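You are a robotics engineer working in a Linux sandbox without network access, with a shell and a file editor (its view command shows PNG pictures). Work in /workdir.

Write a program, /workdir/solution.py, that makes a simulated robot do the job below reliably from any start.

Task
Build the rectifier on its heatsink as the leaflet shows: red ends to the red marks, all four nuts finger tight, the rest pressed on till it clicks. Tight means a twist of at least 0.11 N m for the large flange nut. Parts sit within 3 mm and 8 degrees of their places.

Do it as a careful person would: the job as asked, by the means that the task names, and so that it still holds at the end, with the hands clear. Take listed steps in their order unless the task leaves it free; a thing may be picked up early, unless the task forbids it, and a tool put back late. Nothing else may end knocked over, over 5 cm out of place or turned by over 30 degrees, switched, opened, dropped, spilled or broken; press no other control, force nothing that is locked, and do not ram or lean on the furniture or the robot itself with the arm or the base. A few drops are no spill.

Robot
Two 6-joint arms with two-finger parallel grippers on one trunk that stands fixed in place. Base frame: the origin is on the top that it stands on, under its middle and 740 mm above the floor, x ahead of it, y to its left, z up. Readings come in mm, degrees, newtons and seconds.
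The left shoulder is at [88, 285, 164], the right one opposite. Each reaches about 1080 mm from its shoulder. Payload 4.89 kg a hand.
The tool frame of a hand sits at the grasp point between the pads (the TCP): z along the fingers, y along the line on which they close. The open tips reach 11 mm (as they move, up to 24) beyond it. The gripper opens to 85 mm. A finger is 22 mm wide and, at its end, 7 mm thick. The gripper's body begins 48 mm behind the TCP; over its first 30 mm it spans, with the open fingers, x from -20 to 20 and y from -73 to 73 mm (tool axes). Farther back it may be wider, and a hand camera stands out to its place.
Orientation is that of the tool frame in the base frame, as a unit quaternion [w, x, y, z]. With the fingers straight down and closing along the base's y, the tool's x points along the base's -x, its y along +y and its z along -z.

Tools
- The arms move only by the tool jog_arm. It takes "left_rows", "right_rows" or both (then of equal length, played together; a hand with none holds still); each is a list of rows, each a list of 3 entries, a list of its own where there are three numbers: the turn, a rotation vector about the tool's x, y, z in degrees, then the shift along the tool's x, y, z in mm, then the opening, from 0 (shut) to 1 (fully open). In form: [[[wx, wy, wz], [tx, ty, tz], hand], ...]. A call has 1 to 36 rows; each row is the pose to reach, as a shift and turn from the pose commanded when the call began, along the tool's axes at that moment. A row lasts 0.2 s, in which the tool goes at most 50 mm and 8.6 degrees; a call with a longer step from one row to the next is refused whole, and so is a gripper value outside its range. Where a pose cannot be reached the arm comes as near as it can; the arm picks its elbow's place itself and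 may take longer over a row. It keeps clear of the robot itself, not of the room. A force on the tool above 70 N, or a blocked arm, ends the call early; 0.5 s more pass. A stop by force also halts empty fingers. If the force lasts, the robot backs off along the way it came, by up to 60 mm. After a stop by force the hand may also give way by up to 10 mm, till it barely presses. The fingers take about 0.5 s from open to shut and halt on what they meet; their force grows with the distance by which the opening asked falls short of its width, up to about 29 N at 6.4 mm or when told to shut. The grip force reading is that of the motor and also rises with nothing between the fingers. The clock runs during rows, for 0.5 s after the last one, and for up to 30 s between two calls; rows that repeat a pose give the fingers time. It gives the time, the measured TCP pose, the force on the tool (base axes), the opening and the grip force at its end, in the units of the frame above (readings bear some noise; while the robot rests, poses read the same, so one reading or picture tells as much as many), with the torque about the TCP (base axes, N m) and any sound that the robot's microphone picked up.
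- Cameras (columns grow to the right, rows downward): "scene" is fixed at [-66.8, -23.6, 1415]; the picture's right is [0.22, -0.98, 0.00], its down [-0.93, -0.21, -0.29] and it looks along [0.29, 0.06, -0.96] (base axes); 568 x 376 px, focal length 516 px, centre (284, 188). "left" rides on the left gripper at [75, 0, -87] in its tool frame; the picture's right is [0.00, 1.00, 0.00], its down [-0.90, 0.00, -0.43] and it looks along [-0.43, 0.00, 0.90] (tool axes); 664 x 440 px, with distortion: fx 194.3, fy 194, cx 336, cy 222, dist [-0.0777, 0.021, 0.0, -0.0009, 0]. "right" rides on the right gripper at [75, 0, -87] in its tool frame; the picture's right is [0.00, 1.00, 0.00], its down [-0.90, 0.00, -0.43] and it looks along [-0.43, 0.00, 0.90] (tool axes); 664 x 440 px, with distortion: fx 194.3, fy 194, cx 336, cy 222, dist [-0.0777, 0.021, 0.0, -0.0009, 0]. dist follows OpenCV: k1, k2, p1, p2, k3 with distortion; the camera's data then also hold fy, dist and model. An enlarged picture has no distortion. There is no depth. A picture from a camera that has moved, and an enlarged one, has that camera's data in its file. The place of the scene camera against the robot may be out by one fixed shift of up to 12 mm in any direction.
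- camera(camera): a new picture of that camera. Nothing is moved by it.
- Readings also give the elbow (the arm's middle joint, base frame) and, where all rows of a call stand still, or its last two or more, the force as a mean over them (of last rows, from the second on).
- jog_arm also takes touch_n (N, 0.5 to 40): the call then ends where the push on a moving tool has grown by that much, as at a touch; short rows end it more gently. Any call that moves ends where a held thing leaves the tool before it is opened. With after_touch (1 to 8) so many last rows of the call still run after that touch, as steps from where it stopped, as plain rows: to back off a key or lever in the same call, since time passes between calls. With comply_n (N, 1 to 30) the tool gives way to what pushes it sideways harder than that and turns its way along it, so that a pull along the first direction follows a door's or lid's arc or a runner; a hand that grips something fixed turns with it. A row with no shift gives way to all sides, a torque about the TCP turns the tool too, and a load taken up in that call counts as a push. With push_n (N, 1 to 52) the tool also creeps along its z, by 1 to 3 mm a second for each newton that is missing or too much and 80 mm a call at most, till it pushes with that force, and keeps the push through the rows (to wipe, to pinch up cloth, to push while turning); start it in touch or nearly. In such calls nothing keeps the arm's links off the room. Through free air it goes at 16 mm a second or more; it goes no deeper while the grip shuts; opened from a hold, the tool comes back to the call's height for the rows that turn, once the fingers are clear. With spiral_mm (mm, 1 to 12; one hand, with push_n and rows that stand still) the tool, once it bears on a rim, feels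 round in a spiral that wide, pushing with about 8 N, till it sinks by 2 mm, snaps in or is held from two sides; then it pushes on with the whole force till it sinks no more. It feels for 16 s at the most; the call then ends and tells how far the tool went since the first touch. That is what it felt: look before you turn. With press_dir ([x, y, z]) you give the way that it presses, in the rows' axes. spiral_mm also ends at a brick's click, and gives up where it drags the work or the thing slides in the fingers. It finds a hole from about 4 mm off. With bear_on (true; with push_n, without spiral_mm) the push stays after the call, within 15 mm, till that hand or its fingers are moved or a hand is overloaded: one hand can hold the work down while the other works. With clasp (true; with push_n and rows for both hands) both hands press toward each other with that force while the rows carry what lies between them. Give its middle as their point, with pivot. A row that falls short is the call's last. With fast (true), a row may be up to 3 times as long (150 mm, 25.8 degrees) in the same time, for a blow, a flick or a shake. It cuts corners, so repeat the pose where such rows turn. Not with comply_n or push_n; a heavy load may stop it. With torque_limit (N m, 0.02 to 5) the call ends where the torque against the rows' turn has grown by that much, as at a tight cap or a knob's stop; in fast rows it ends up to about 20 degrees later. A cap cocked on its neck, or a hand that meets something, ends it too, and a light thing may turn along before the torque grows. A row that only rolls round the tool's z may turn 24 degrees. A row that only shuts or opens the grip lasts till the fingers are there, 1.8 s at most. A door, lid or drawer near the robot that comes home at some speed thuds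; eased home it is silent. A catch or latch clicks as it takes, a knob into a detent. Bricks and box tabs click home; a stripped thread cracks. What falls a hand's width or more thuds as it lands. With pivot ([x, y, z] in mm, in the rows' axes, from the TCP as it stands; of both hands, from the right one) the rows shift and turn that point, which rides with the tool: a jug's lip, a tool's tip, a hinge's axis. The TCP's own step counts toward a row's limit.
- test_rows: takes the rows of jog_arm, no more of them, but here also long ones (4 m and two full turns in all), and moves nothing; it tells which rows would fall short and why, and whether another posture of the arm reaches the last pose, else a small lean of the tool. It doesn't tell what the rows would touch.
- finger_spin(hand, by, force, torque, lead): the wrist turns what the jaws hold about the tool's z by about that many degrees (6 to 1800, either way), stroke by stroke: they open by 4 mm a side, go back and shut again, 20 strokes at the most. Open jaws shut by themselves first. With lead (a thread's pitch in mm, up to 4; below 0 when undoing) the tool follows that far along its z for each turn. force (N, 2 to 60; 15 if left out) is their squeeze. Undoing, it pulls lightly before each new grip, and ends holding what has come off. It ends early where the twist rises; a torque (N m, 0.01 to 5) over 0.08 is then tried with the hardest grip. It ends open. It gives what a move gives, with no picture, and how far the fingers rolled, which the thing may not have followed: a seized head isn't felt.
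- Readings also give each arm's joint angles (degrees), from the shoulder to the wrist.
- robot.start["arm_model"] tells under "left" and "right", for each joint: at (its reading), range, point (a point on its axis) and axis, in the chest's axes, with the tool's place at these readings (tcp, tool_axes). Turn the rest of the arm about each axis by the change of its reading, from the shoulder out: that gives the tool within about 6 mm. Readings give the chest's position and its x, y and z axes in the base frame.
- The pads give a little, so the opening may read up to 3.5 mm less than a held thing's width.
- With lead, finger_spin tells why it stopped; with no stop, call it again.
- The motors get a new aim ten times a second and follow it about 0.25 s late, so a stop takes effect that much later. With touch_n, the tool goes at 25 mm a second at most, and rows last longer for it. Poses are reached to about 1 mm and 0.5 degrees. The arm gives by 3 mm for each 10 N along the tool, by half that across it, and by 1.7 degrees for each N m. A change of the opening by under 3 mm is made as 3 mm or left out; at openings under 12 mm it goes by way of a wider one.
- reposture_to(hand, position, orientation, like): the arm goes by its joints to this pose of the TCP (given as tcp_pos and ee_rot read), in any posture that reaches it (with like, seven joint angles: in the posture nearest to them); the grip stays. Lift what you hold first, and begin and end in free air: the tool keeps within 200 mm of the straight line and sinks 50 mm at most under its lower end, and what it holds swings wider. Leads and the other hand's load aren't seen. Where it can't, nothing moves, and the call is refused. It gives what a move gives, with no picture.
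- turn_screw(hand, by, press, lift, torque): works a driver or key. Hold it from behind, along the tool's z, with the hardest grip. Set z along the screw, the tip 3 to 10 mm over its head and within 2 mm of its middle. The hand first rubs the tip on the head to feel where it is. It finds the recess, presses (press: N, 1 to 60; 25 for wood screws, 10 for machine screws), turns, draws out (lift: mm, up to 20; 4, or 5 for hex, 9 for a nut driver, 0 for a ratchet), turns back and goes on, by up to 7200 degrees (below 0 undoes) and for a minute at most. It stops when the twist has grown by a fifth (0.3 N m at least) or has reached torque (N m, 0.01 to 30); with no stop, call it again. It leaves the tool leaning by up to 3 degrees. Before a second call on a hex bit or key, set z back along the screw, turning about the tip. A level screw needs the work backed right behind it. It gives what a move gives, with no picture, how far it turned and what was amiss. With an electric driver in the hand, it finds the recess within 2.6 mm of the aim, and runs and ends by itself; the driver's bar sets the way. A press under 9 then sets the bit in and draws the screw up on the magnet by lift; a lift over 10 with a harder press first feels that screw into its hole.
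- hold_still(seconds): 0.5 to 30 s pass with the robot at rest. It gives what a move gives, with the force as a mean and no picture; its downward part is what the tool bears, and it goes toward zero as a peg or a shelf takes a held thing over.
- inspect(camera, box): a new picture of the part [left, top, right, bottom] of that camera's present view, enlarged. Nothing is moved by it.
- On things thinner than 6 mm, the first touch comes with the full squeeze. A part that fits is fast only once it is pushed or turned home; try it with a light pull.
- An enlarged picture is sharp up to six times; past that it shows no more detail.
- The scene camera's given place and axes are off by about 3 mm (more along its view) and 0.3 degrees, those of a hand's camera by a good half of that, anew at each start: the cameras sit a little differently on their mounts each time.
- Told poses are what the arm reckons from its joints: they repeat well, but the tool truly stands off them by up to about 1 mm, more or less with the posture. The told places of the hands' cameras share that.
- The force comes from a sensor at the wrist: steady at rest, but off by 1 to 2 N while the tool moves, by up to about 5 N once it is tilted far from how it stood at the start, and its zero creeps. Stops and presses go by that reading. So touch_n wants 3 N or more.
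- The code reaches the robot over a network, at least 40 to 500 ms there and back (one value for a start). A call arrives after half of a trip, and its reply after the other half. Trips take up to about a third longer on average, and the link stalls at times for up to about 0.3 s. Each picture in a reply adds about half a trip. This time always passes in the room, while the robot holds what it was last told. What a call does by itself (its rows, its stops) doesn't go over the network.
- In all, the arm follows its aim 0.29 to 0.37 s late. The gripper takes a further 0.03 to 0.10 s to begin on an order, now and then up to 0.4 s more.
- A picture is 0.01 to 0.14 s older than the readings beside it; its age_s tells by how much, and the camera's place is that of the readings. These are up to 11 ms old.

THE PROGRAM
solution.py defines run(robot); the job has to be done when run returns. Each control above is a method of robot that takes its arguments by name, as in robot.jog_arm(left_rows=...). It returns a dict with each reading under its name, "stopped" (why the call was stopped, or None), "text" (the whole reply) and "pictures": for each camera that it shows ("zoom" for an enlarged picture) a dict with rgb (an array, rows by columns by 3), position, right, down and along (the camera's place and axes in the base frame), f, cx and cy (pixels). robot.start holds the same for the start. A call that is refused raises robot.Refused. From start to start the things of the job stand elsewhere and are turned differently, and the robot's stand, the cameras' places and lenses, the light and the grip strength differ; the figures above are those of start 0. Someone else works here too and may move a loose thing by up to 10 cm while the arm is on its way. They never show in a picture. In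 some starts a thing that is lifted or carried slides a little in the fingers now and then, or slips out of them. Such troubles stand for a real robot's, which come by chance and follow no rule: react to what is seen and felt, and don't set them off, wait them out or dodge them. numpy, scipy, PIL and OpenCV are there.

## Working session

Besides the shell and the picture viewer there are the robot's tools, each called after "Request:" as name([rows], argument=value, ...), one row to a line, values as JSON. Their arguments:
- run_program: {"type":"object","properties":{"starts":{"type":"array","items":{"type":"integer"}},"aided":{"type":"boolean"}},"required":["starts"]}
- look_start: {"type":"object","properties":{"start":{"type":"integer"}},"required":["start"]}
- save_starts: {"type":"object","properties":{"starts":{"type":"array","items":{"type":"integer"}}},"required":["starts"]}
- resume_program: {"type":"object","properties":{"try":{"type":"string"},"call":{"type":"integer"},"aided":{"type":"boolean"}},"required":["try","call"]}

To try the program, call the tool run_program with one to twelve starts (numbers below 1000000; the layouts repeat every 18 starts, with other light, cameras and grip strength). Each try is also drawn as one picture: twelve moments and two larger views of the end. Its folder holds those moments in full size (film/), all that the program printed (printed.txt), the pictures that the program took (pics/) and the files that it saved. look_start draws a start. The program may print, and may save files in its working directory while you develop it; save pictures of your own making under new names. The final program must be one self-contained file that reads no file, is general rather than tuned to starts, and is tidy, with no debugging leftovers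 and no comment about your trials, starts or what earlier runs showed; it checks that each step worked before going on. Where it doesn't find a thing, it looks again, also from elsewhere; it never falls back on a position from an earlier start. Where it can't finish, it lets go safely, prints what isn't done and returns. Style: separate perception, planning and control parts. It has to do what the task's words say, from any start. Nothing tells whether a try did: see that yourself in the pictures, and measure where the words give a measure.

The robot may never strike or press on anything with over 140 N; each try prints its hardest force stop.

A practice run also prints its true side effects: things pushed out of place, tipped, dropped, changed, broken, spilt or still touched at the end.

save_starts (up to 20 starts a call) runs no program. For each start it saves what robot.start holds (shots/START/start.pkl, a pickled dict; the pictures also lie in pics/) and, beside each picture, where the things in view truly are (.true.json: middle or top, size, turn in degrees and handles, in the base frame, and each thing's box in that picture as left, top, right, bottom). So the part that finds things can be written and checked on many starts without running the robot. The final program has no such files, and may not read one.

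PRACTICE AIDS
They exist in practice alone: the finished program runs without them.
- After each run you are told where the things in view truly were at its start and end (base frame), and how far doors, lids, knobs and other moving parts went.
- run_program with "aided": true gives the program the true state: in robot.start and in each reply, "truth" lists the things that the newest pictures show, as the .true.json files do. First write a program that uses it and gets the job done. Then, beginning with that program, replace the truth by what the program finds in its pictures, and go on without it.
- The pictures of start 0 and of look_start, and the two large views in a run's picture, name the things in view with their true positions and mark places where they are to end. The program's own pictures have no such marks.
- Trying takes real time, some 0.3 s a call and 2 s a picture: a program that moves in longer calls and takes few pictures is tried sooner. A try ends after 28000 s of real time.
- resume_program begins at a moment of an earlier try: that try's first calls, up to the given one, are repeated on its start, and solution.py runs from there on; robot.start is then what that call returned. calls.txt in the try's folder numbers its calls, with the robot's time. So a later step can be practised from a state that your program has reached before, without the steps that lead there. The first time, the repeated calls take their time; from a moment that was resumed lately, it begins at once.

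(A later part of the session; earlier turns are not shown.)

```bash
cd /workdir; cat src/50_job.py
```

```text
# ======================================================================================
# The job
# ======================================================================================

FIRST_LOOKS = (("right", -40), ("left", 240), ("right", -180), ("left", 80))
ATTEMPTS, LOOKS = 20, 9
PUSH, FIRM_PUSH, TIGHT = 28.0, 40.0, 0.18
MISHAPS = (Setback, ArithmeticError, LookupError, ValueError, cv2.error)


class Progress:
    """How far the part of a step has come: whether it is `laid` in its place and `fast` there,
    and how often it has been pressed or turned anew."""

    def __init__(self):
        self.laid, self.fast, self.efforts = False, False, 0


class Job:
    """Fits the parts step by step, and checks each before it goes on."""

    def __init__(self, robot):
        self.crew, self.bench, self.progress = Crew(robot), None, Progress()
        self.lookouts, self.bearings = [], itertools.count(0, 75)

    @property
    def arm(self):
        return self.crew.arm

    def planner(self):
        self.crew.room = known_room(self.bench)
        return Planner(self.bench, self.crew.linkages, self.arm.side, self.arm.posture)

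    def run(self):
        try:
            self.persist("the heatsink", self.find_heatsink)
            self.persist("the survey", self.survey)
            for step in STEPS[self.bench.done:]:
                self.persist(step.name, functools.partial(self.attempt, step))
                self.bench.done, self.progress = self.bench.done + 1, Progress()
                print(f"{step.name}: done")
        except Setback as setback:
            undone = STEPS[self.bench.done if self.bench else 0:]
            print(f"Giving up ({setback}). Not done: {', '.join(step.name for step in undone)}.")
        self.withdraw()

    def persist(self, name, action):
        """Repeats an action till it tells that it is done."""
        for _ in range(ATTEMPTS):
            try:
                self.recover()
                if action():
                    return
            except MISHAPS as mishap:
                print(f"{name}: {mishap}")
        raise Setback(f"{name} did not work out")

    def recover(self):
        """Leaves the hand empty and in free air."""
        arm = self.arm
        if arm.holding:
            self.put_back()
        elif arm.hold:
            self.bench.lose(arm.hold.kind, apply(arm.load, arm.hold.kind.shape.middle))
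            arm.hold = None
        if self.bench:
            if arm.hand == 0 and arm.width > 1:
                arm.open_to(arm.width + 8)
            self.crew.back_out()

    def withdraw(self):
        for _ in range(4):
            try:
                self.recover()
                self.crew.park()
                return
            except MISHAPS as mishap:
                print(f"While withdrawing: {mishap}")

    # ---- Looking round

    def plan_view(self, low, high, tiles):
        views = [self.arm.look(), *(self.arm.look_at(tile, 6) for tile in tiles)]
        return PlanView(views, low, high, 0.7)

    def find_heatsink(self):
        self.crew.raise_hands()
        for side, y in FIRST_LOOKS:
            self.crew.use(side)
            self.arm.set_opening(FULL_OPENING)
            self.crew.go(pose((275, y, LOOKOUT_HEIGHT), pointing_down(0)))
            plan = self.plan_view(*tiles_over(np.array([(100, y - 340, 0), (500, y + 420, 0)], float), np.ones(2)))
            fit = Finder(plan, self.crew.spheres()).heatsink(0)
            if fit:
                self.bench = Bench(fit.pose)
                self.take_in(plan)
                return True
        raise Setback("it is not in sight")

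    def take_in(self, plan, tumbled=()):
        """Enters what a plan view shows."""
        bench, spheres = self.bench, self.crew.spheres()
        finder = Finder(plan, spheres, bench.fixtures()[:1 + bench.done])
        bench.leaflet_finder.add(finder)
        bench.leaflet = bench.leaflet_finder.best()
        if bench.leaflet is not None:
            finder.block_out(LEAFLET, bench.leaflet, 3.0)
        finder.keep_to(bench.outline)
        bench.loose = [thing for thing in bench.loose if not finder.misses(thing)]
        for thing in finder.parts([kind for kind in KINDS if bench.left(kind)], tumbled):
            bench.add(thing)
        seen = in_sight(plan, spheres, hand_cover(plan) + bench.fixtures()[:1], bench.cells)
        bench.looks[seen & finder.shows(bench.cells)] += 1

    def look_round(self, tumbled=()):
        """One more look from where most is seen of what is still wanted."""
        side, tool = best_lookout(self.planner(), self.crew.lenses, self.lookouts[-8:])
        self.lookouts.append(tool)
        self.crew.use(side)
        self.arm.set_opening(FULL_OPENING)
        self.crew.go(tool)
        seen = in_sight(self.arm.predicted_view(tool), self.crew.spheres(), [], self.bench.cells)
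        self.take_in(self.plan_view(*tiles_over(self.bench.cells[seen], self.bench.wanted()[seen])), tumbled)

    def survey(self):
        """Looks round till all is found, or nearly all of the bench has been seen."""
        bench = self.bench
        for _ in range(LOOKS):
            complete = bench.leaflet is not None and all(len(bench.known(kind)) == kind.count for kind in KINDS)
            if complete or len(self.lookouts) >= 4:
                break
            self.look_round()
        return True

    def search(self, kind, spot, reach):
        """Looks from two sides for a part that may lie in any pose near a spot. Tells whether it is there."""
        bench, searches = self.bench, []
        side, tools = best_stands(self.planner(), self.crew.lenses, spot, reach, next(self.bearings))
        self.crew.use(side)
        self.arm.set_opening(FULL_OPENING)
        for tool in tools:
            self.crew.go(tool)
            view = self.arm.look_at(spot + np.c_[circle(reach), np.zeros(24)], 0.5 * kind.shape.radius)
            align(view, bench)
            searches.append(Search(view, self.crew.spheres(), bench, kind, spot, reach))
        stray = find_stray(searches)
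        if stray:
            bench.add(stray)
        return stray in bench.loose

    def find(self, kind):
        """The loose parts of a kind to choose from. It looks round first where none is known well,
        or where something has been stirred up, and searches the work for one that got away."""
        bench = self.bench
        for look in range(LOOKS):
            known = [thing for thing in bench.known(kind) if thing.quality > 0.62 - 0.06 * max(0, look - 3)]
            if known and not (bench.stirred and (look == 0 or look < 3 and len(known) < bench.left(kind))):
                bench.stirred = False
                return ([thing for thing in known if thing.stray]
                        or [thing for thing in known if thing.quality > known[0].quality - 0.2])
            if look % 2 and kind in bench.lost:
                self.search(kind, (bench.heatsink[:3, 3] if look % 4 == 1 else bench.lost[kind]) + 12 * Z, 115)
            else:
                self.look_round({*bench.lost, kind} if look > 1 else {*bench.lost})
        raise Setback(f"no {kind.name} is in sight")

    # ---- Taking and setting down

    def attempt(self, step):
        """Gets on with a step. Tells whether its part is fitted."""
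        if not self.progress.laid:
            self.fetch(step)
        return self.progress.laid and (self.progress.fast or self.secure(step))

    def fetch(self, step):
        """Takes a part to its place, or else makes that easier for the next attempt."""
        thing, move = self.choose(self.find(step.kind), step)
        self.approach(thing, move)
        if not (thing.stray or self.look_closely(thing)):
            return
        if thing.kind is step.kind:
            thing, move = self.choose([thing], step)
            if thing.kind is not step.kind:
                return
            self.approach(thing, move)
        with self.noting(move.side, thing.pose @ move.hold.tool):
            self.take(thing, move)
        with self.noting(move.side, move.goal @ move.hold.tool):
            if move.final:
                self.install(step, inverse(self.bench.place(step)) @ move.goal)
            else:
                self.set_down(move.goal)

    @contextlib.contextmanager
    def noting(self, side, tool):
        """Notes where an arm fails, so that the next plan goes another way."""
        try:
            yield
        except Setback as setback:
            self.bench.mishaps += [(side, tool)] * setback.weight
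            raise

    def choose(self, things, step):
        planner = self.planner()
        for plan in (planner.direct, planner.relay):
            moves = [(thing, move) for thing in things if (move := plan(thing, step))]
            if moves:
                return min(moves, key=lambda pair: pair[1].cost)
        neighbour, move = planner.clear_away(things[0])
        if move is None:
            self.bench.refute(things[0])
            raise Setback(f"no way to take the {step.kind.name}")
        return neighbour, move

    def approach(self, thing, move):
        with self.noting(move.side, thing.pose @ move.hold.tool):
            self.crew.use(move.side, move.parking)
            self.arm.set_opening(move.opening)
            self.crew.go_before(thing.pose @ move.hold.tool)

    def look_closely(self, thing):
        """Makes sure of a part from above. Tells whether it plainly rests there; if not, it is
        searched for, and the next attempt starts from what that shows."""
        bench, kind = self.bench, thing.kind
        rivals = [other for other in KINDS if other.colour == kind.colour and bench.left(other)]
        tumbled = rivals if kind in bench.lost or thing.pose[2, 2] < 0.9 else []
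        seen = examine(self.arm.look_at(thing.hull, 35), thing, rivals, tumbled, self.crew.spheres(),
                       bench.fixtures())
        if seen and seen.kind is not kind:
            bench.refute(thing)
            bench.add(seen)
        elif seen and seen.quality > 0.72 and (seen.pose[2, 2] > 0.98 or not kind.unsteady):
            thing.pose, thing.quality = seen.pose, max(seen.quality, 0.8)
            return True
        else:
            bench.remove(thing)
            if not self.search(kind, thing.middle, 30):
                bench.refute(thing)
                if seen:
                    bench.add(Thing(kind, seen.pose, seen.quality + 0.1, stray=True))
        return False

    def take(self, thing, move):
        arm, hold = self.arm, move.hold
        tool = thing.pose @ hold.tool
        over = tip_reach(move.opening) - apply(inverse(hold.tool), hold.grip.patch)[:, 2].min() + 16
        arm.move(tool @ pose(-Z * over))
        fit = fit_lying(arm.look_at(thing.hull, 6), thing, self.bench.cover())
        if fit.share < 0.45:
            self.bench.refute(thing)
            raise Setback(f"the {thing.kind.name} has moved")
        thing.pose = fit.pose
        tool = thing.pose @ hold.tool
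        arm.move(tool @ pose(-Z * (over - 4)))
        if arm.feel(tool, 7.0, 5.0) and gap(arm.tool, tool)[0] > 2.5:
            self.bench.suspect(thing.middle, 130)
            raise Setback(f"the fingers met something beside the {thing.kind.name}", 1)
        arm.open_to(0)
        slip = inverse(tool) @ arm.tool
        arm.hold = Hold(thing.kind, hold.grip, hold.tool @ pose(slip[:3, 3] * (1, 0, 1)))
        if not arm.holding:
            arm.hold = None
            arm.open_to(move.opening)
            raise Setback(f"the fingers did not close on the {thing.kind.name}", 1)
        self.bench.remove(thing)
        self.crew.back_out(40)
        self.check_hold(self.look_at_load())

    def look_at_load(self, also=np.zeros((0, 3)), margin=6):
        arm = self.arm
        return arm.look_at(np.vstack([apply(arm.load, arm.hold.kind.shape.hull), also]), margin)

    def check_hold(self, view):
        """Measures how the part sits in the fingers."""
        arm, hold = self.arm, self.arm.hold
        fit = fit_held(view, hold.kind, inverse(hold.tool))
        if fit.share < 0.3:
            raise Setback(f"the {hold.kind.name} is not seen in the fingers as it should be")
        arm.hold = Hold(hold.kind, hold.grip, inverse(fit.pose) @ view.tool)

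    def put_back(self):
        """Lays the part in the hand on a free spot, however it hangs."""
        arm = self.arm
        with contextlib.suppress(Setback):
            self.check_hold(self.look_at_load(margin=20))
        self.crew.back_out()
        goal = self.planner().unload(arm.side, self.crew.parking, arm.hold, arm.load)
        with self.noting(arm.side, goal @ arm.hold.tool):
            self.set_down(goal, anyway=True)

    def set_down(self, goal, anyway=False):
        """Lowers the part till it touches. Where that comes too early, it lets go only `anyway`."""
        arm, kind, tool = self.arm, self.arm.hold.kind, goal @ self.arm.hold.tool
        self.crew.go_over(tool)
        if not anyway:
            arm.move(shifted(tool, Z * 34))
        arm.feel(shifted(tool, -Z * 6), step=5.0)
        early = arm.tool[2, 3] > tool[2, 3] + 9
        if early and not anyway:
            self.bench.suspect(goal[:3, 3], 100)
            raise Setback("the spot for the part is not free")
        if early or angle_between(settled(kind, goal[2, :3]), goal[2, :3]) > 9:
            self.bench.lose(kind, goal[:3, 3])
        else:
            self.bench.loose.append(Thing(kind, goal, 0.95))
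        self.let_go()

    def let_go(self):
        arm = self.arm
        width, arm.hold = arm.hold.grip.width, None
        arm.open_to(width + 10)
        self.crew.back_out(60)

    # ---- Fitting

    def install(self, step, variant):
        """Puts the held part in its place; `variant` is its turn there, where that is free."""
        arm, bench = self.arm, self.bench

        def aim(height):
            return shifted(bench.place(step) @ variant @ arm.hold.tool, Z * height)

        self.crew.go_over(aim(0))
        self.locate_work(arm.look_at(apply(bench.heatsink, HEATSINK.hull)), 4.0)
        self.check_hold(self.look_at_load())
        self.check_upright(step)
        arm.move(aim(step.entry + 6))
        for _ in range(3):
            view = self.look_at_load(apply(bench.place(step), step.kind.shape.hull), 20)
            self.check_hold(view)
            self.locate_work(view, 1.5)
            self.check_upright(step)
            miss = gap(arm.tool, aim(step.entry + 6))
            arm.move(aim(step.entry + 6))
            if miss[0] < 1.5 and miss[1] < 1:
                break
        {"click": self.click_home, "lay": self.lay_on, "screw": self.screw_on}[step.fastening](step, aim)

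    def locate_work(self, view, distance):
        arm, bench = self.arm, self.bench
        covers = bench.fitted_nuts()
        if arm.hold:
            covers.append((arm.hold.kind.shape, view.tool @ inverse(arm.hold.tool)))
        fit = fit_work(view, bench.done, bench.heatsink, covers, distance)
        if fit.share > 0.35:
            bench.heatsink = fit.pose
        return fit.share > 0.35

    def check_upright(self, step):
        """A part that has slid far in the fingers has to be taken anew."""
        hold = self.arm.hold
        tip = apply(hold.tool, Z * tip_reach(hold.grip.width)) - hold.grip.middle
        if (angle_between(hold.tool[:3, 2], -Z) > (4 if step.kind is NUT else 10) or tip[2] > 0
                or step.kind is NUT and np.linalg.norm(tip[:2]) > 1.8):
            raise Setback(f"the {step.kind.name} has slid in the fingers")

    def click_home(self, step, aim):
        arm, progress = self.arm, self.progress
        arm.move(aim(step.entry + 3))
        progress.fast = arm.press(PUSH, 3, spiral_mm=3)
        if not progress.fast and (not arm.holding or arm.tool[2, 3] - aim(0)[2, 3] > min(step.entry - 2, 5)):
            raise Setback("it does not go in")
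        progress.laid = True
        self.let_go()

    def lay_on(self, step, aim):
        arm = self.arm
        arm.feel(aim(-3), step=2.0)
        if arm.tool[2, 3] - aim(0)[2, 3] > 3.5:
            raise Setback("it does not go over the studs")
        self.progress.laid = True
        self.let_go()

    def screw_on(self, step, aim):
        """Starts the nut on its thread, and tries that with a light pull before the fingers open."""
        arm = self.arm
        if not arm.feel(aim(step.entry - 4), step=1.5):
            raise Setback("it did not meet the stud")
        arm.twist(45, arm.load[:3, 3], 4.0)
        height = arm.tool[2, 3]
        if not arm.feel(shifted(arm.aim, Z * 5), step=1.0) or arm.tool[2, 3] > height + 1.5:
            raise Setback("its thread did not catch")
        self.progress.laid, arm.hold = True, None
        arm.press(4.0)
        self.tighten(step.entry - 1.2)

    def tighten(self, travel):
        """Spins the nut down. It is fast if the twist rises once it has gone down that far."""
        rolled, stop = 0.0, None
        while not stop and rolled < 360 * (travel + 5) / PITCH:
            angle, stop = self.arm.spin(1800, TIGHT)
            rolled += max(angle, 100)
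        self.progress.fast = "torque asked" in (stop or "") and rolled > 360 * travel / PITCH
        if self.arm.width < 19:
            self.arm.open_to(23)
        self.crew.back_out(60)

    def secure(self, step):
        """Looks at a part that is laid in its place, and makes it fast. Tells whether it is."""
        progress, rise = self.progress, self.check_placed(step)
        if step.fastening == "lay" or step.fastening == "click" and progress.efforts > 1 and rise < 1:
            return True
        progress.efforts += 1
        if step.fastening == "click":
            self.press_home(step)
        else:
            self.turn_anew(step, rise)
        return progress.fast

    def check_placed(self, step):
        """Looks whether the part is in its place. Gives how far it stands above its seat."""
        arm, bench = self.arm, self.bench
        view = arm.look_at(apply(bench.place(step), step.kind.shape.hull), 20)
        self.locate_work(view, 4.0)
        place, middle = bench.place(step), step.kind.shape.middle
        fit = fit_placed(view, step.kind, place, bench.fitted())
        *miss, rise = apply(fit.pose, middle) - apply(place, middle)
        if (fit.share < 0.35 or math.hypot(*miss) > 2.5 or angle_between(fit.pose[:3, 2], Z) > 5
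                or rise > (2.5 if step.fastening == "lay" else 8.0)):
            self.progress = Progress()
            bench.lose(step.kind, place[:3, 3])
            raise Setback("it does not sit in its place")
        return rise

    def press_home(self, step):
        """Presses on the part with the finger tips, astride the tab where that comes through."""
        arm, opening = self.arm, 8 if step.kind is SENSOR else 0
        tool = self.planner().working_pose(arm.side, self.crew.parking, step, step.press, opening)
        arm.set_opening(opening)
        self.crew.go_before(tool)
        arm.move(shifted(tool, Z * 9))
        self.progress.fast = arm.press(FIRM_PUSH, 10)
        self.crew.back_out(60)

    def turn_anew(self, step, rise):
        """Takes a new grip on a nut that stands on its stud, and tightens it."""
        arm, opening = self.arm, 24
        tool = self.planner().working_pose(arm.side, self.crew.parking, step, rise + 4.5, opening)
        arm.set_opening(opening)
        self.crew.go_before(tool)
        arm.move(shifted(tool, Z * 20))
        arm.feel(tool, 7.0)
        self.tighten(rise - 1.2)


def run(robot):
    Job(robot).run()
```

```bash
cd /workdir; cat dev/trace.py dev/h_fault.py dev/tv.py dev/sv.py dev/p4.py dev/res.py dev/lib.py
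```

```text
# ---- development tracing
import pickle, time, traceback, builtins
np.set_printoptions(precision=2,suppress=True,linewidth=200)
LOG=[]; TRUTH=[None]; TRACE=open('trace.txt','w'); CLOCK=[0.0]
def tr(*a):
    TRACE.write(f'[{CLOCK[0]:6.1f}] '+' '.join(str(x) for x in a)+'\n'); TRACE.flush()
def print(*a):
    tr('PRINT',*a)
    if not str(a[0]).endswith(': done'): builtins.print(f'[{CLOCK[0]:.0f}]',' '.join(str(x) for x in a)[:130])
def f2(a): return np.round(np.asarray(a,float),2).tolist()
def vid(view): return getattr(view,'number',None)
_view=Arm._view
def _v(self,picture):
    v=_view(self,picture); v.number=len(LOG)
    LOG.append(dict(tag='',arm=self.side,clock=CLOCK[0],view=dict(jpg=cv2.imencode('.jpg',v.rgb[...,::-1],[1,96,cv2.IMWRITE_JPEG_SAMPLING_FACTOR,cv2.IMWRITE_JPEG_SAMPLING_FACTOR_444])[1],told=v.told,focal=v.focal,centre=v.centre,distortion=v.distortion,tool=v.tool,opening=v.opening,mount=v.mount),calls=[],truth=TRUTH[0]))
    return v
Arm._view=_v
_call=Arm.call; NCALL=[0]
def _c(self,name,**a):
    r=_call(self,name,**a); NCALL[0]+=1
    if 'clock' in r: CLOCK[0]=r['clock']
    TRUTH[0]=r.get('truth')
    if name not in ('camera','inspect'):
        extra=[l[:160] for l in r['text'].split('\n') if l.strip() and not l.startswith(('clock','left_','right_','chest')) and 'joints allow' not in l and 'head pan' not in l and not (r['stopped'] and r['stopped'] in l)]
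        opts={k:v for k,v in a.items() if 'rows' not in k and k!='hand'}
        if opts or extra or r['stopped'] or VERBOSE:
            s=self.side; tr(f'  #{NCALL[0]}',name,s[0],len(a.get(s+'_rows',[])),opts,r[s+'_tcp_pos'],'F',r[s+'_wrist_force'],'w',r[s+'_grip_width'],(r['stopped'] or '')[:90],*extra)
    return r
Arm.call=_c; VERBOSE=False
def kname(x): return x.name if isinstance(x,Kind) else ('T',x.kind.name,x.pose.copy(),x.quality) if isinstance(x,Thing) else x
def note(view,name,**d):
    e=LOG[view.number]; e['tag']+=name+' '; e['calls'].append((name,d))
def diff(a,b,shape,axes=np.eye(3)): return f2(axes.T@(apply(a,shape.middle)-apply(b,shape.middle))),f2(axes.T@turn_vector(a[:3,:3]@b[:3,:3].T))
def wrapf(name,after):
    f=globals()[name]
    def g(*a,**k):
        r=f(*a,**k); after(r,*a,**k); return r
    globals()[name]=g
wrapf('fit_mount',lambda r,vs:([note(v,'pads') for v in vs],tr(' mount',vid(vs[0]),f2(r.pose[:3,3]),f2(turn_vector(r.pose)),round(r.share,2))))
wrapf('examine',lambda r,v,t,ks,tu,sp,fx:(note(v,'examine',kind=t.kind.name,start=t.pose.copy(),pose=r.pose if r else None,spheres=sp.astype('f4')),tr(' examine',vid(v),t.kind.name,f2(t.middle),r and (round(r.quality,2),diff(r.pose,t.pose,t.kind.shape),'up',f2(r.pose[2,:3])))))
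wrapf('find_stray',lambda r,ss:([note(s.view,'stray',kind=s.kind.name,H=s.bench.heatsink,done=s.bench.done,pose=r and r.pose,spheres=s.spheres.astype('f4'),spot=s.spot,reach=s.reach) for s in ss],tr(' SEARCH',[vid(s.view) for s in ss],ss[0].kind.name,f2(ss[0].spot),r and (f2(r.middle),'up',f2(r.pose[2,:3])))))
_si=Search.__init__
def _s(self,view,spheres,bench,kind,spot,reach): _si(self,view,spheres,bench,kind,spot,reach); self.spheres,self.spot,self.reach=spheres,spot,reach
Search.__init__=_s
wrapf('fit_lying',lambda r,v,t,w:(note(v,'lying',kind=t.kind.name,start=t.pose.copy(),pose=r.pose),tr(' lying',vid(v),round(r.share,2),diff(r.pose,t.pose,t.kind.shape))))
wrapf('fit_held',lambda r,v,k,h:(note(v,'held',kind=k.name,start=v.tool@h,pose=r.pose),tr(' held',vid(v),round(r.share,2),diff(r.pose,v.tool@h,k.shape,v.tool[:3,:3]))))
wrapf('fit_work',lambda r,v,d,H,c,dist:(note(v,'work',done=d,start=H,pose=r.pose),tr(' work',vid(v),round(r.share,2),r.count,diff(r.pose,H,HEATSINK),f2(r.pose[:3,3]))))
wrapf('fit_placed',lambda r,v,k,p,o:(note(v,'placed',kind=k.name,start=p,pose=r.pose),tr(' placed',vid(v),round(r.share,2),diff(r.pose,p,k.shape))))
def wrapm(cls,name,before=None,after=None):
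    f=getattr(cls,name)
    def g(self,*a,**k):
        if before: before(self,*a,**k)
        r=f(self,*a,**k)
        if after: after(self,r,*a,**k)
        return r
    setattr(cls,name,g)
def things(b): return ' '.join(f"{t.kind.name.split()[0 if 'sleeved' in t.kind.name else -1][:4]}{t.quality:.2f}@{t.middle[0]:.0f},{t.middle[1]:.0f}"+(f't{angle_between(t.pose[:3,2],Z):.0f}' if t.pose[2,2]<.99 else '') for t in b.loose)
def _plan(self,r,low,high,tiles):
    first=len(LOG)-1-len(tiles); LOG[first]['tag']+='plan '; LOG[first]['calls'].append(('plan',dict(low=low,high=high,n=1+len(tiles),spheres=self.crew.spheres().astype('f4'),H=self.bench and self.bench.heatsink,done=self.bench and self.bench.done)))
    tr('plan view',first,self.arm.side,f2(self.arm.tool[:3,3]),round(heading(-self.arm.tool[:3,0])),low.round(),high.round(),len(tiles))
wrapm(Job,'plan_view',after=_plan)
wrapm(Job,'take_in',after=lambda s,r,*a:tr(' known',things(s.bench),'leaflet',s.bench.leaflet is not None and f2(s.bench.leaflet[:2,3]),'unseen',round(((s.bench.looks<=0)*s.bench.odds).sum()/s.bench.odds.sum(),2)))
wrapm(Job,'choose',after=lambda s,r,t,st:tr('move',st.name,r[0].kind.name,f2(r[0].middle),r[1].side,'park',r[1].parking,'grip',r[0].kind.grips.index(r[1].hold.grip),'open',r[1].opening,'cost',round(r[1].cost,1),'lean',round(angle_between((r[0].pose@r[1].hold.tool)[:3,2],-Z)),'final' if r[1].final else f2(r[1].goal[:3,3])))
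STATES={}
def _state(s,step):
    b=s.bench; STATES[NCALL[0]]=dict(H=b.heatsink,leaflet=b.leaflet,done=b.done,looks=b.looks.copy(),loose=[(t.kind.name,t.pose,t.quality,t.stray) for t in b.loose],lost={k.name:v for k,v in b.lost.items()},mounts={k:(a.mount,a.calibrated) for k,a in s.crew.arms.items()},side=s.arm.side,parking=s.crew.parking)
    tr(f'== attempt {step.name} after call {NCALL[0]}')
wrapm(Job,'attempt',before=_state)
RESUME=None; HOOK=None
def run(robot):
    try:
        if RESUME:
            if 'left' not in robot.start.get('pictures',{}) or 'right' not in robot.start['pictures']:
                robot.start['pictures']={c:robot.camera(camera=c)['pictures'][c] for c in ('left','right')}; NCALL[0]+=2
            st=pickle.loads(RESUME); NCALL[0]+=st['call']; job=Job(robot); b=job.bench=Bench(st['H']); K={k.name:k for k in KINDS}
            b.leaflet=st['leaflet']; b.leaflet_finder.best=lambda:st['leaflet']; b.done=st['done']; b.looks[:]=st['looks']; b.loose=[Thing(K[k],*r) for k,*r in st['loose']]; b.lost={K[k]:v for k,v in st.get('lost',{}).items()}
            for k,(m,c) in st['mounts'].items(): job.crew.arms[k].mount,job.crew.arms[k].mount_share=m,0.9*c
            job.crew.arm=job.crew.arms[st['side']]; job.crew.parking=st['parking']; job.planner()
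            job.find_heatsink=job.survey=lambda:True
        else: job=Job(robot)
        if HOOK: HOOK(job)
        else: job.run()
    except Exception:
        tr(traceback.format_exc()); builtins.print(traceback.format_exc()[-700:])
    finally:
        pickle.dump(LOG,open('log.pkl','wb')); pickle.dump(STATES,open('states.pkl','wb'))
def HOOK(job):
    install=job.install; seen=set(); rng=np.random.default_rng(int(abs(job.arm.tool[1,3])*1000+job.arm.lens.rgb.sum()%1000))
    def faulty(step,variant):
        if step.name in seen or step.name in SKIP: return install(step,variant)
        seen.add(step.name); arm,b=job.arm,job.bench; over=rng.random()<WORK
        for k in range(60):
            spot=rng.uniform(-1,1,2)*(95,60) if over else rng.uniform((-220,-150),(220,60))
            if not over and abs(spot[0])<130+step.kind.shape.radius/2 and abs(spot[1])<95+step.kind.shape.radius/2: continue
            lean=0 if over else rng.uniform(25,50); ax=turn(Z*rng.uniform(0,360))@X
            R=turn(ax*lean)@arm.load[:3,:3]
            goal=pose(apply(b.heatsink,np.r_[spot,-30])-R@step.kind.shape.middle,R)
            try: job.crew.go_over(goal@arm.hold.tool); break
            except Setback: pass
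        tr('DROP',step.name,'over work' if over else 'bench',f2(arm.load[:3,3])); arm.open_to(FULL_OPENING); arm.set_opening(0); arm.move(shifted(arm.aim,Z*20),5)
    job.install=faulty
    def tighten(travel):
        job.progress.fast=True; job.arm.open_to(23); job.crew.back_out(60)
    job.tighten=tighten
    job.run()
WORK=0.3; SKIP=()
"""compact trace view: run start [t0 t1]"""
import sys,re
run,start=int(sys.argv[1]),sys.argv[2]; t0,t1=(float(sys.argv[3]),float(sys.argv[4])) if len(sys.argv)>3 else (0,1e9)
import os
skip=sys.argv[5] if len(sys.argv)>5 else 'mount|hold_still'
for l in open(f'/workdir/runs/{run:03d}_start{start}/trace.txt'):
    m=re.match(r'\[ *([\d.]+)\]',l)
    if m and not t0<=float(m.group(1))<=t1 or re.search(skip,l): continue
    l=re.sub(r'stopped in row (\d+) \((left|right) hand\): the force on the tool changed.*',r'TOUCH r\1',l)
    l=re.sub(r'stopped in row \d+ \((left|right) hand\): it sank and bears again.*?first touch:','SANK',l)
    l=re.sub(r"\{'by'.*?\}",'',l); l=re.sub(r'(-?\d+\.\d)\d',r'\1',l) if not re.search('known|examine|held|work|lying|placed',l) else re.sub(r'(?<=[\[ ])(-?\d+\.\d)\d(?=[,\]])(?!, \(\[)',r'\1',l)
    l=l.replace(', ',' ').replace('jog_arm ','').replace("'",'').replace('diode module','mod').replace('large flange ','').replace(' sleeved','')
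    l=re.sub(r' *head pan tilt: \[.*?\]','',l)
    if re.search(r'#\d+ . \d+ {} .* w [\d.]+$',l.rstrip()) and not os.environ.get('ALL'): continue
    print(re.sub(r' +',' ',l.rstrip())[:300])
"""show logged views with overlays: run start n1 n2 ..."""
exec(open('/workdir/dev/lib.py').read())
L=log_of(int(sys.argv[1]),int(sys.argv[2])); ims=[]; N=[int(a) for a in sys.argv[3:]]; K={k.name:k for k in KINDS}
for n in N:
    e=L[n]; v=mkview(e); items=[]
    for name,d in e['calls']:
        if name in('examine','lying','held','placed'): items.append((K[d['kind']].shape,d['pose'] if d['pose'] is not None else d['start']))
        if name=='work': items.append((assembly_shape(d['done']),d['pose']))
    ims.append(overlay(v,items,covers=hand_cover(v)))
sheet(ims,'a.png',cols=min(3,len(N)) if len(N)!=4 else 2,scale=0.7 if len(N)>2 else 1,labels=[f"{n} {L[n]['tag']}" for n in N])
__name__='x'; exec(open('/workdir/dev/p1.py').read())
def why(b,thing,top=3):
    kind=thing.kind; P=Planner(b,LK,'right',LK['right'].posture(pose((275,-60,390),pointing_down(0)))); rows=[]; obs=b.obstacles(thing)
    for gi,grip in enumerate(kind.grips):
      for sign in (1,-1):
        for slant in range(-180,180,15):
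            R=grip_rotation(grip,sign,slant)
            for side in P._rough_costs(thing.pose,grip,R,True):
                for h in P._usable(holds(kind,grip,sign,slant),thing.pose,thing.pose,None):
                    T=thing.pose@h.tool; lk=LK[side]; e=Space(lk,P.room,P.parked[side,0]); l=Space(lk,P.room,P.parked[side,0],h.load)
                    g=np.min([e.gaps(lk.posture(T),False),e.gaps(lk.posture(e.hover(T,-T[:3,2],60)),False),l.gaps(lk.posture(l.hover(T,Z,40)),False)],0)
                    hand=hand_shape(round(grip.width+7)); gs=[shape_gap(hand,T,s,p,7.0) for s,p in obs]
                    rows.append((min(g.min()-6,min(gs)-2),side,gi,sign,slant,g.round(),round(min(gs),1),int(np.argmin(gs)),round(angle_between(T[:3,2],-Z))))
    rows.sort(key=lambda r:-r[0])
    print('   heatsink',b.heatsink[:2,3].round(),'thing',thing.middle.round(),round(heading(thing.pose[:3,1])),len(rows),'ok',sum(r[0]>0 for r in rows))
    for r in rows[:top]: print('     ',round(r[0],1),*r[1:])
def state(run,start,call):
    st=pickle.load(open(glob.glob(f'/workdir/runs/{run:03d}_start{start}*/states.pkl')[0],'rb')); st=st[max(c for c in st if c<=call)]
    b=Bench(st['H']); b.leaflet=st['leaflet']; b.done=st['done']; b.looks[:]=st['looks']; b.loose=[Thing(kind_of(k),*r) for k,*r in st['loose']]; return b
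"""build solution.py for resuming: run start call [hookfile]"""
import sys,pickle,subprocess,glob
run,start,call=int(sys.argv[1]),sys.argv[2],int(sys.argv[3])
st=pickle.load(open(glob.glob(f'/workdir/runs/{run:03d}_start{start}*/states.pkl')[0],'rb'))[call]; st['call']=call
open('/workdir/dev/_resume.py','w').write(f'RESUME={pickle.dumps(st)!r}\n')
subprocess.run(['python3','/workdir/dev/build.py','/workdir/dev/trace.py','/workdir/dev/_resume.py']+sys.argv[4:])
import glob,pickle,json,sys,time
from PIL import Image
for _f in sorted(glob.glob('/workdir/src/*.py')):
    exec(compile(open(_f).read(),_f,'exec'))
np.set_printoptions(precision=2,suppress=True,linewidth=200)
def overlay(view,items,scale=1,covers=()):
    im=cv2.resize(view.rgb,None,fx=scale,fy=scale,interpolation=cv2.INTER_CUBIC) if scale!=1 else view.rgb.copy()
    for shape,T in items:
        m=EdgeMatch(view,shape,T,2,covers)
        for p,o,s in zip(view.project(m.points),m.offset,m.strength):
            c=(0,255,0) if s>0.1 and abs(o)<1.2 else (255,0,255)
            cv2.circle(im,tuple(int(round(v*16)) for v in ((p+.5)*scale-.5)),16,c,-1,cv2.LINE_AA,4)
    return im
def sheet(ims,out,cols=3,scale=0.7,labels=None,rot=True):
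    from PIL import ImageDraw
    w,h=int(664*scale),int(441*scale)
    W=Image.new('RGB',(w*cols,h*((len(ims)+cols-1)//cols)))
    for k,p in enumerate(ims):
        im=Image.fromarray(p)
        if rot: im=im.rotate(180)
        s=min(w/im.width,h/im.height); im=im.resize((int(im.width*s),int(im.height*s)),Image.LANCZOS)
        ImageDraw.Draw(im).text((3,3),str(labels[k]) if labels else str(k),fill=(255,255,0))
        W.paste(im,((k%cols)*w,(k//cols)*h))
    W.save('/workdir/v/'+out)
def loadpic(path):
    p=json.load(open(path[:-4]+'.json')); p['rgb']=np.array(Image.open(path).convert('RGB')); return p
def flat(x,y,yaw,z=0): return pose((x,y,z),turn((0,0,yaw)))
def bundle(groups,mount=None,reaches=(14,10,8,6,5,4,3,3,2,2,2),free_mount=True,view_sigma=0.3,verbose=True):
    """groups: list of dict(make=fn(params)->Shape, params=dict, fixed=set, pose=T, views=[View], sig=6 sigmas)"""
    mount=np.eye(4) if mount is None else mount
    for g in groups:
        g.setdefault('p0',dict(g['params'])); g.setdefault('T0',g['pose'].copy())
        for v in g['views']:
            if not hasattr(v,'told0'): v.told0=v.told.copy()
    for it,reach in enumerate(reaches):
        rows=[];n=6;off=[]
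        for g in groups:
            g['keys']=[k for k in g['params'] if k not in g.get('fixed',())] if it>=g.get('wait',2) else []
            off.append(n); n+=6+len(g['keys'])+3*len(g['views'])
        H=np.zeros((n,n)); b=np.zeros(n)
        ms=np.array([1.7]*3+[.17]*3) if free_mount else np.full(6,1e-4)
        H[:6,:6]+=np.diag(1/ms**2)
        if free_mount: b[:6]-=np.r_[mount[:3,3],turn_vector(mount)]/ms**2
        for g,o in zip(groups,off):
            sh=g['make'](g['params']); g['shape']=sh; K=g['keys']; T=g['pose']
            D=[]
            for k in K:
                q=dict(g['params']); q[k]+=0.01
                dc=(g['make'](q).corners-sh.corners)/0.01
                D.append((dc[sh.start]*(1-sh.share[:,None])+dc[sh.end]*sh.share[:,None])@T[:3,:3].T)
            sig=np.array(g.get('sig',[3,3,.7,.1,.1,3])); e=np.r_[T[:3,3]-g['T0'][:3,3],turn_vector(T[:3,:3]@g['T0'][:3,:3].T)]
            H[o:o+6,o:o+6]+=np.diag(1/sig**2); b[o:o+6]-=e/sig**2
            for j,k in enumerate(K):
                H[o+6+j,o+6+j]+=1/1.0**2; b[o+6+j]-=(g['params'][k]-g['p0'][k])/1.0**2
            g['res']=[]
            for vi,v in enumerate(g['views']):
                v.mount=mount; m=EdgeMatch(v,sh,T,reach); ov=o+6+len(K)+3*vi
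                H[ov:ov+3,ov:ov+3]+=np.eye(3)/view_sigma**2; b[ov:ov+3]-=(v.told[:3,3]-v.told0[:3,3])/view_sigma**2
                if not m.count: continue
                J=np.zeros((m.count,n)); J[:,:6]=m.mount_jacobian(); Jp=m.pose_jacobian(T[:3,3]); J[:,o:o+6]=Jp; J[:,ov:ov+3]=-Jp[:,:3]
                for j in range(len(K)): J[:,o+6+j]=(Jp[:,:3]*D[j][m.index]).sum(1)
                w=m.weights(reach)/max(1,reach/2)**2*0.3
                H+=J.T@(J*w[:,None]); b+=J.T@(w*m.offset)
                g['res'].append(round(float(((np.abs(m.offset)<1)&(m.strength>0.1)).mean()),2))
        x=np.linalg.solve(H,b); C=np.sqrt(np.diag(np.linalg.inv(H)))
        mount=mount@pose(x[:3],turn(x[3:6]))
        for g,o in zip(groups,off):
            g['pose']=nudged(g['pose'],x[o:o+6],g['pose'][:3,3]); K=g['keys']
            g['sd']={k:C[o+6+j] for j,k in enumerate(K)}
            for j,k in enumerate(K): g['params'][k]+=x[o+6+j]
            for vi,v in enumerate(g['views']):
                ov=o+6+len(K)+3*vi; v.told=shifted(v.told,x[ov:ov+3]); v.mount=mount
    if verbose:
        print('mount',mount[:3,3],turn_vector(mount))
        for g in groups:
            print(g.get('name'),g['pose'][:3,3],turn_vector(g['pose']),g['res'])
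            print('   ',', '.join(f"{k}={g['params'][k]:.2f}({g['sd'].get(k,0):.2f})" for k in g['params']))
            if verbose>1: print('    view shifts',[list((v.told[:3,3]-v.told0[:3,3]).round(1).tolist()) for v in g['views']])
    return mount
def ortho(view,T,z,xr,yr,res=0.2):
    Xg,Yg=np.meshgrid(np.arange(xr[0],xr[1],res),np.arange(yr[1],yr[0],-res))
    P=apply(T,np.stack([Xg,Yg,np.full_like(Xg,z)],-1))
    im=cv2.remap(view.rgb,view.project(P).astype('f4'),None,cv2.INTER_LINEAR)
    for k in range(int(np.ceil(xr[0]/10))*10,int(xr[1])+1,10):
        c=int((k-xr[0])/res); cv2.line(im,(c,0),(c,8),(255,255,0)); cv2.putText(im,str(k),(c-8,20),0,0.33,(255,255,0))
    for k in range(int(np.ceil(yr[0]/10))*10,int(yr[1])+1,10):
        r=int((yr[1]-k)/res); cv2.line(im,(0,r),(8,r),(255,255,0)); cv2.putText(im,str(k),(10,r+4),0,0.33,(255,255,0))
    return im
def mkview(e):
    v=View.__new__(View); v.__dict__.update(e['view'])
    if 'jpg' in e['view']: v.rgb=np.ascontiguousarray(cv2.imdecode(v.jpg,1)[...,::-1])
    v.height,v.width=v.rgb.shape[:2]
    v.smooth=cv2.GaussianBlur(v.rgb.astype(np.float32),(0,0),0.8); return v
def loadlog(run):
    return pickle.load(open(glob.glob(f'/workdir/runs/{run:03d}_*/log.pkl')[0],'rb'))
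def kind_of(tag): return [k for k in KINDS if k.name in tag][0]
exec(open('/workdir/dev/truth.py').read().split("if __name__")[0])
def surveylog(s): return pickle.load(open(glob.glob(f'/workdir/runs/01[56]_start{s}/log.pkl')[0],'rb'))
def plans(s,res=0.7):
    L=surveylog(s); out=[]
    for k,y in ((0,-130),(7,330)):
        out.append(PlanView([mkview(e) for e in L[k:k+7]],np.array([-30,y-400.]),np.array([570,y+400.]),res))
    return out
def u8(a): return np.clip(a,0,255).astype(np.uint8)
def true_pose(t,kind):
    T=flat(0,0,t['yaw']); c=np.array(t['centre'],float); m=kind.shape.middle.copy(); 
    T[:3,3]=c-T[:3,:3]@m; T[2,3]=0 if c[2]<kind.shape.middle[2]+2 else T[2,3]
    return T
def log_of(run,start): return pickle.load(open(glob.glob(f'/workdir/runs/{run:03d}_start{start}/log.pkl')[0],'rb'))
```

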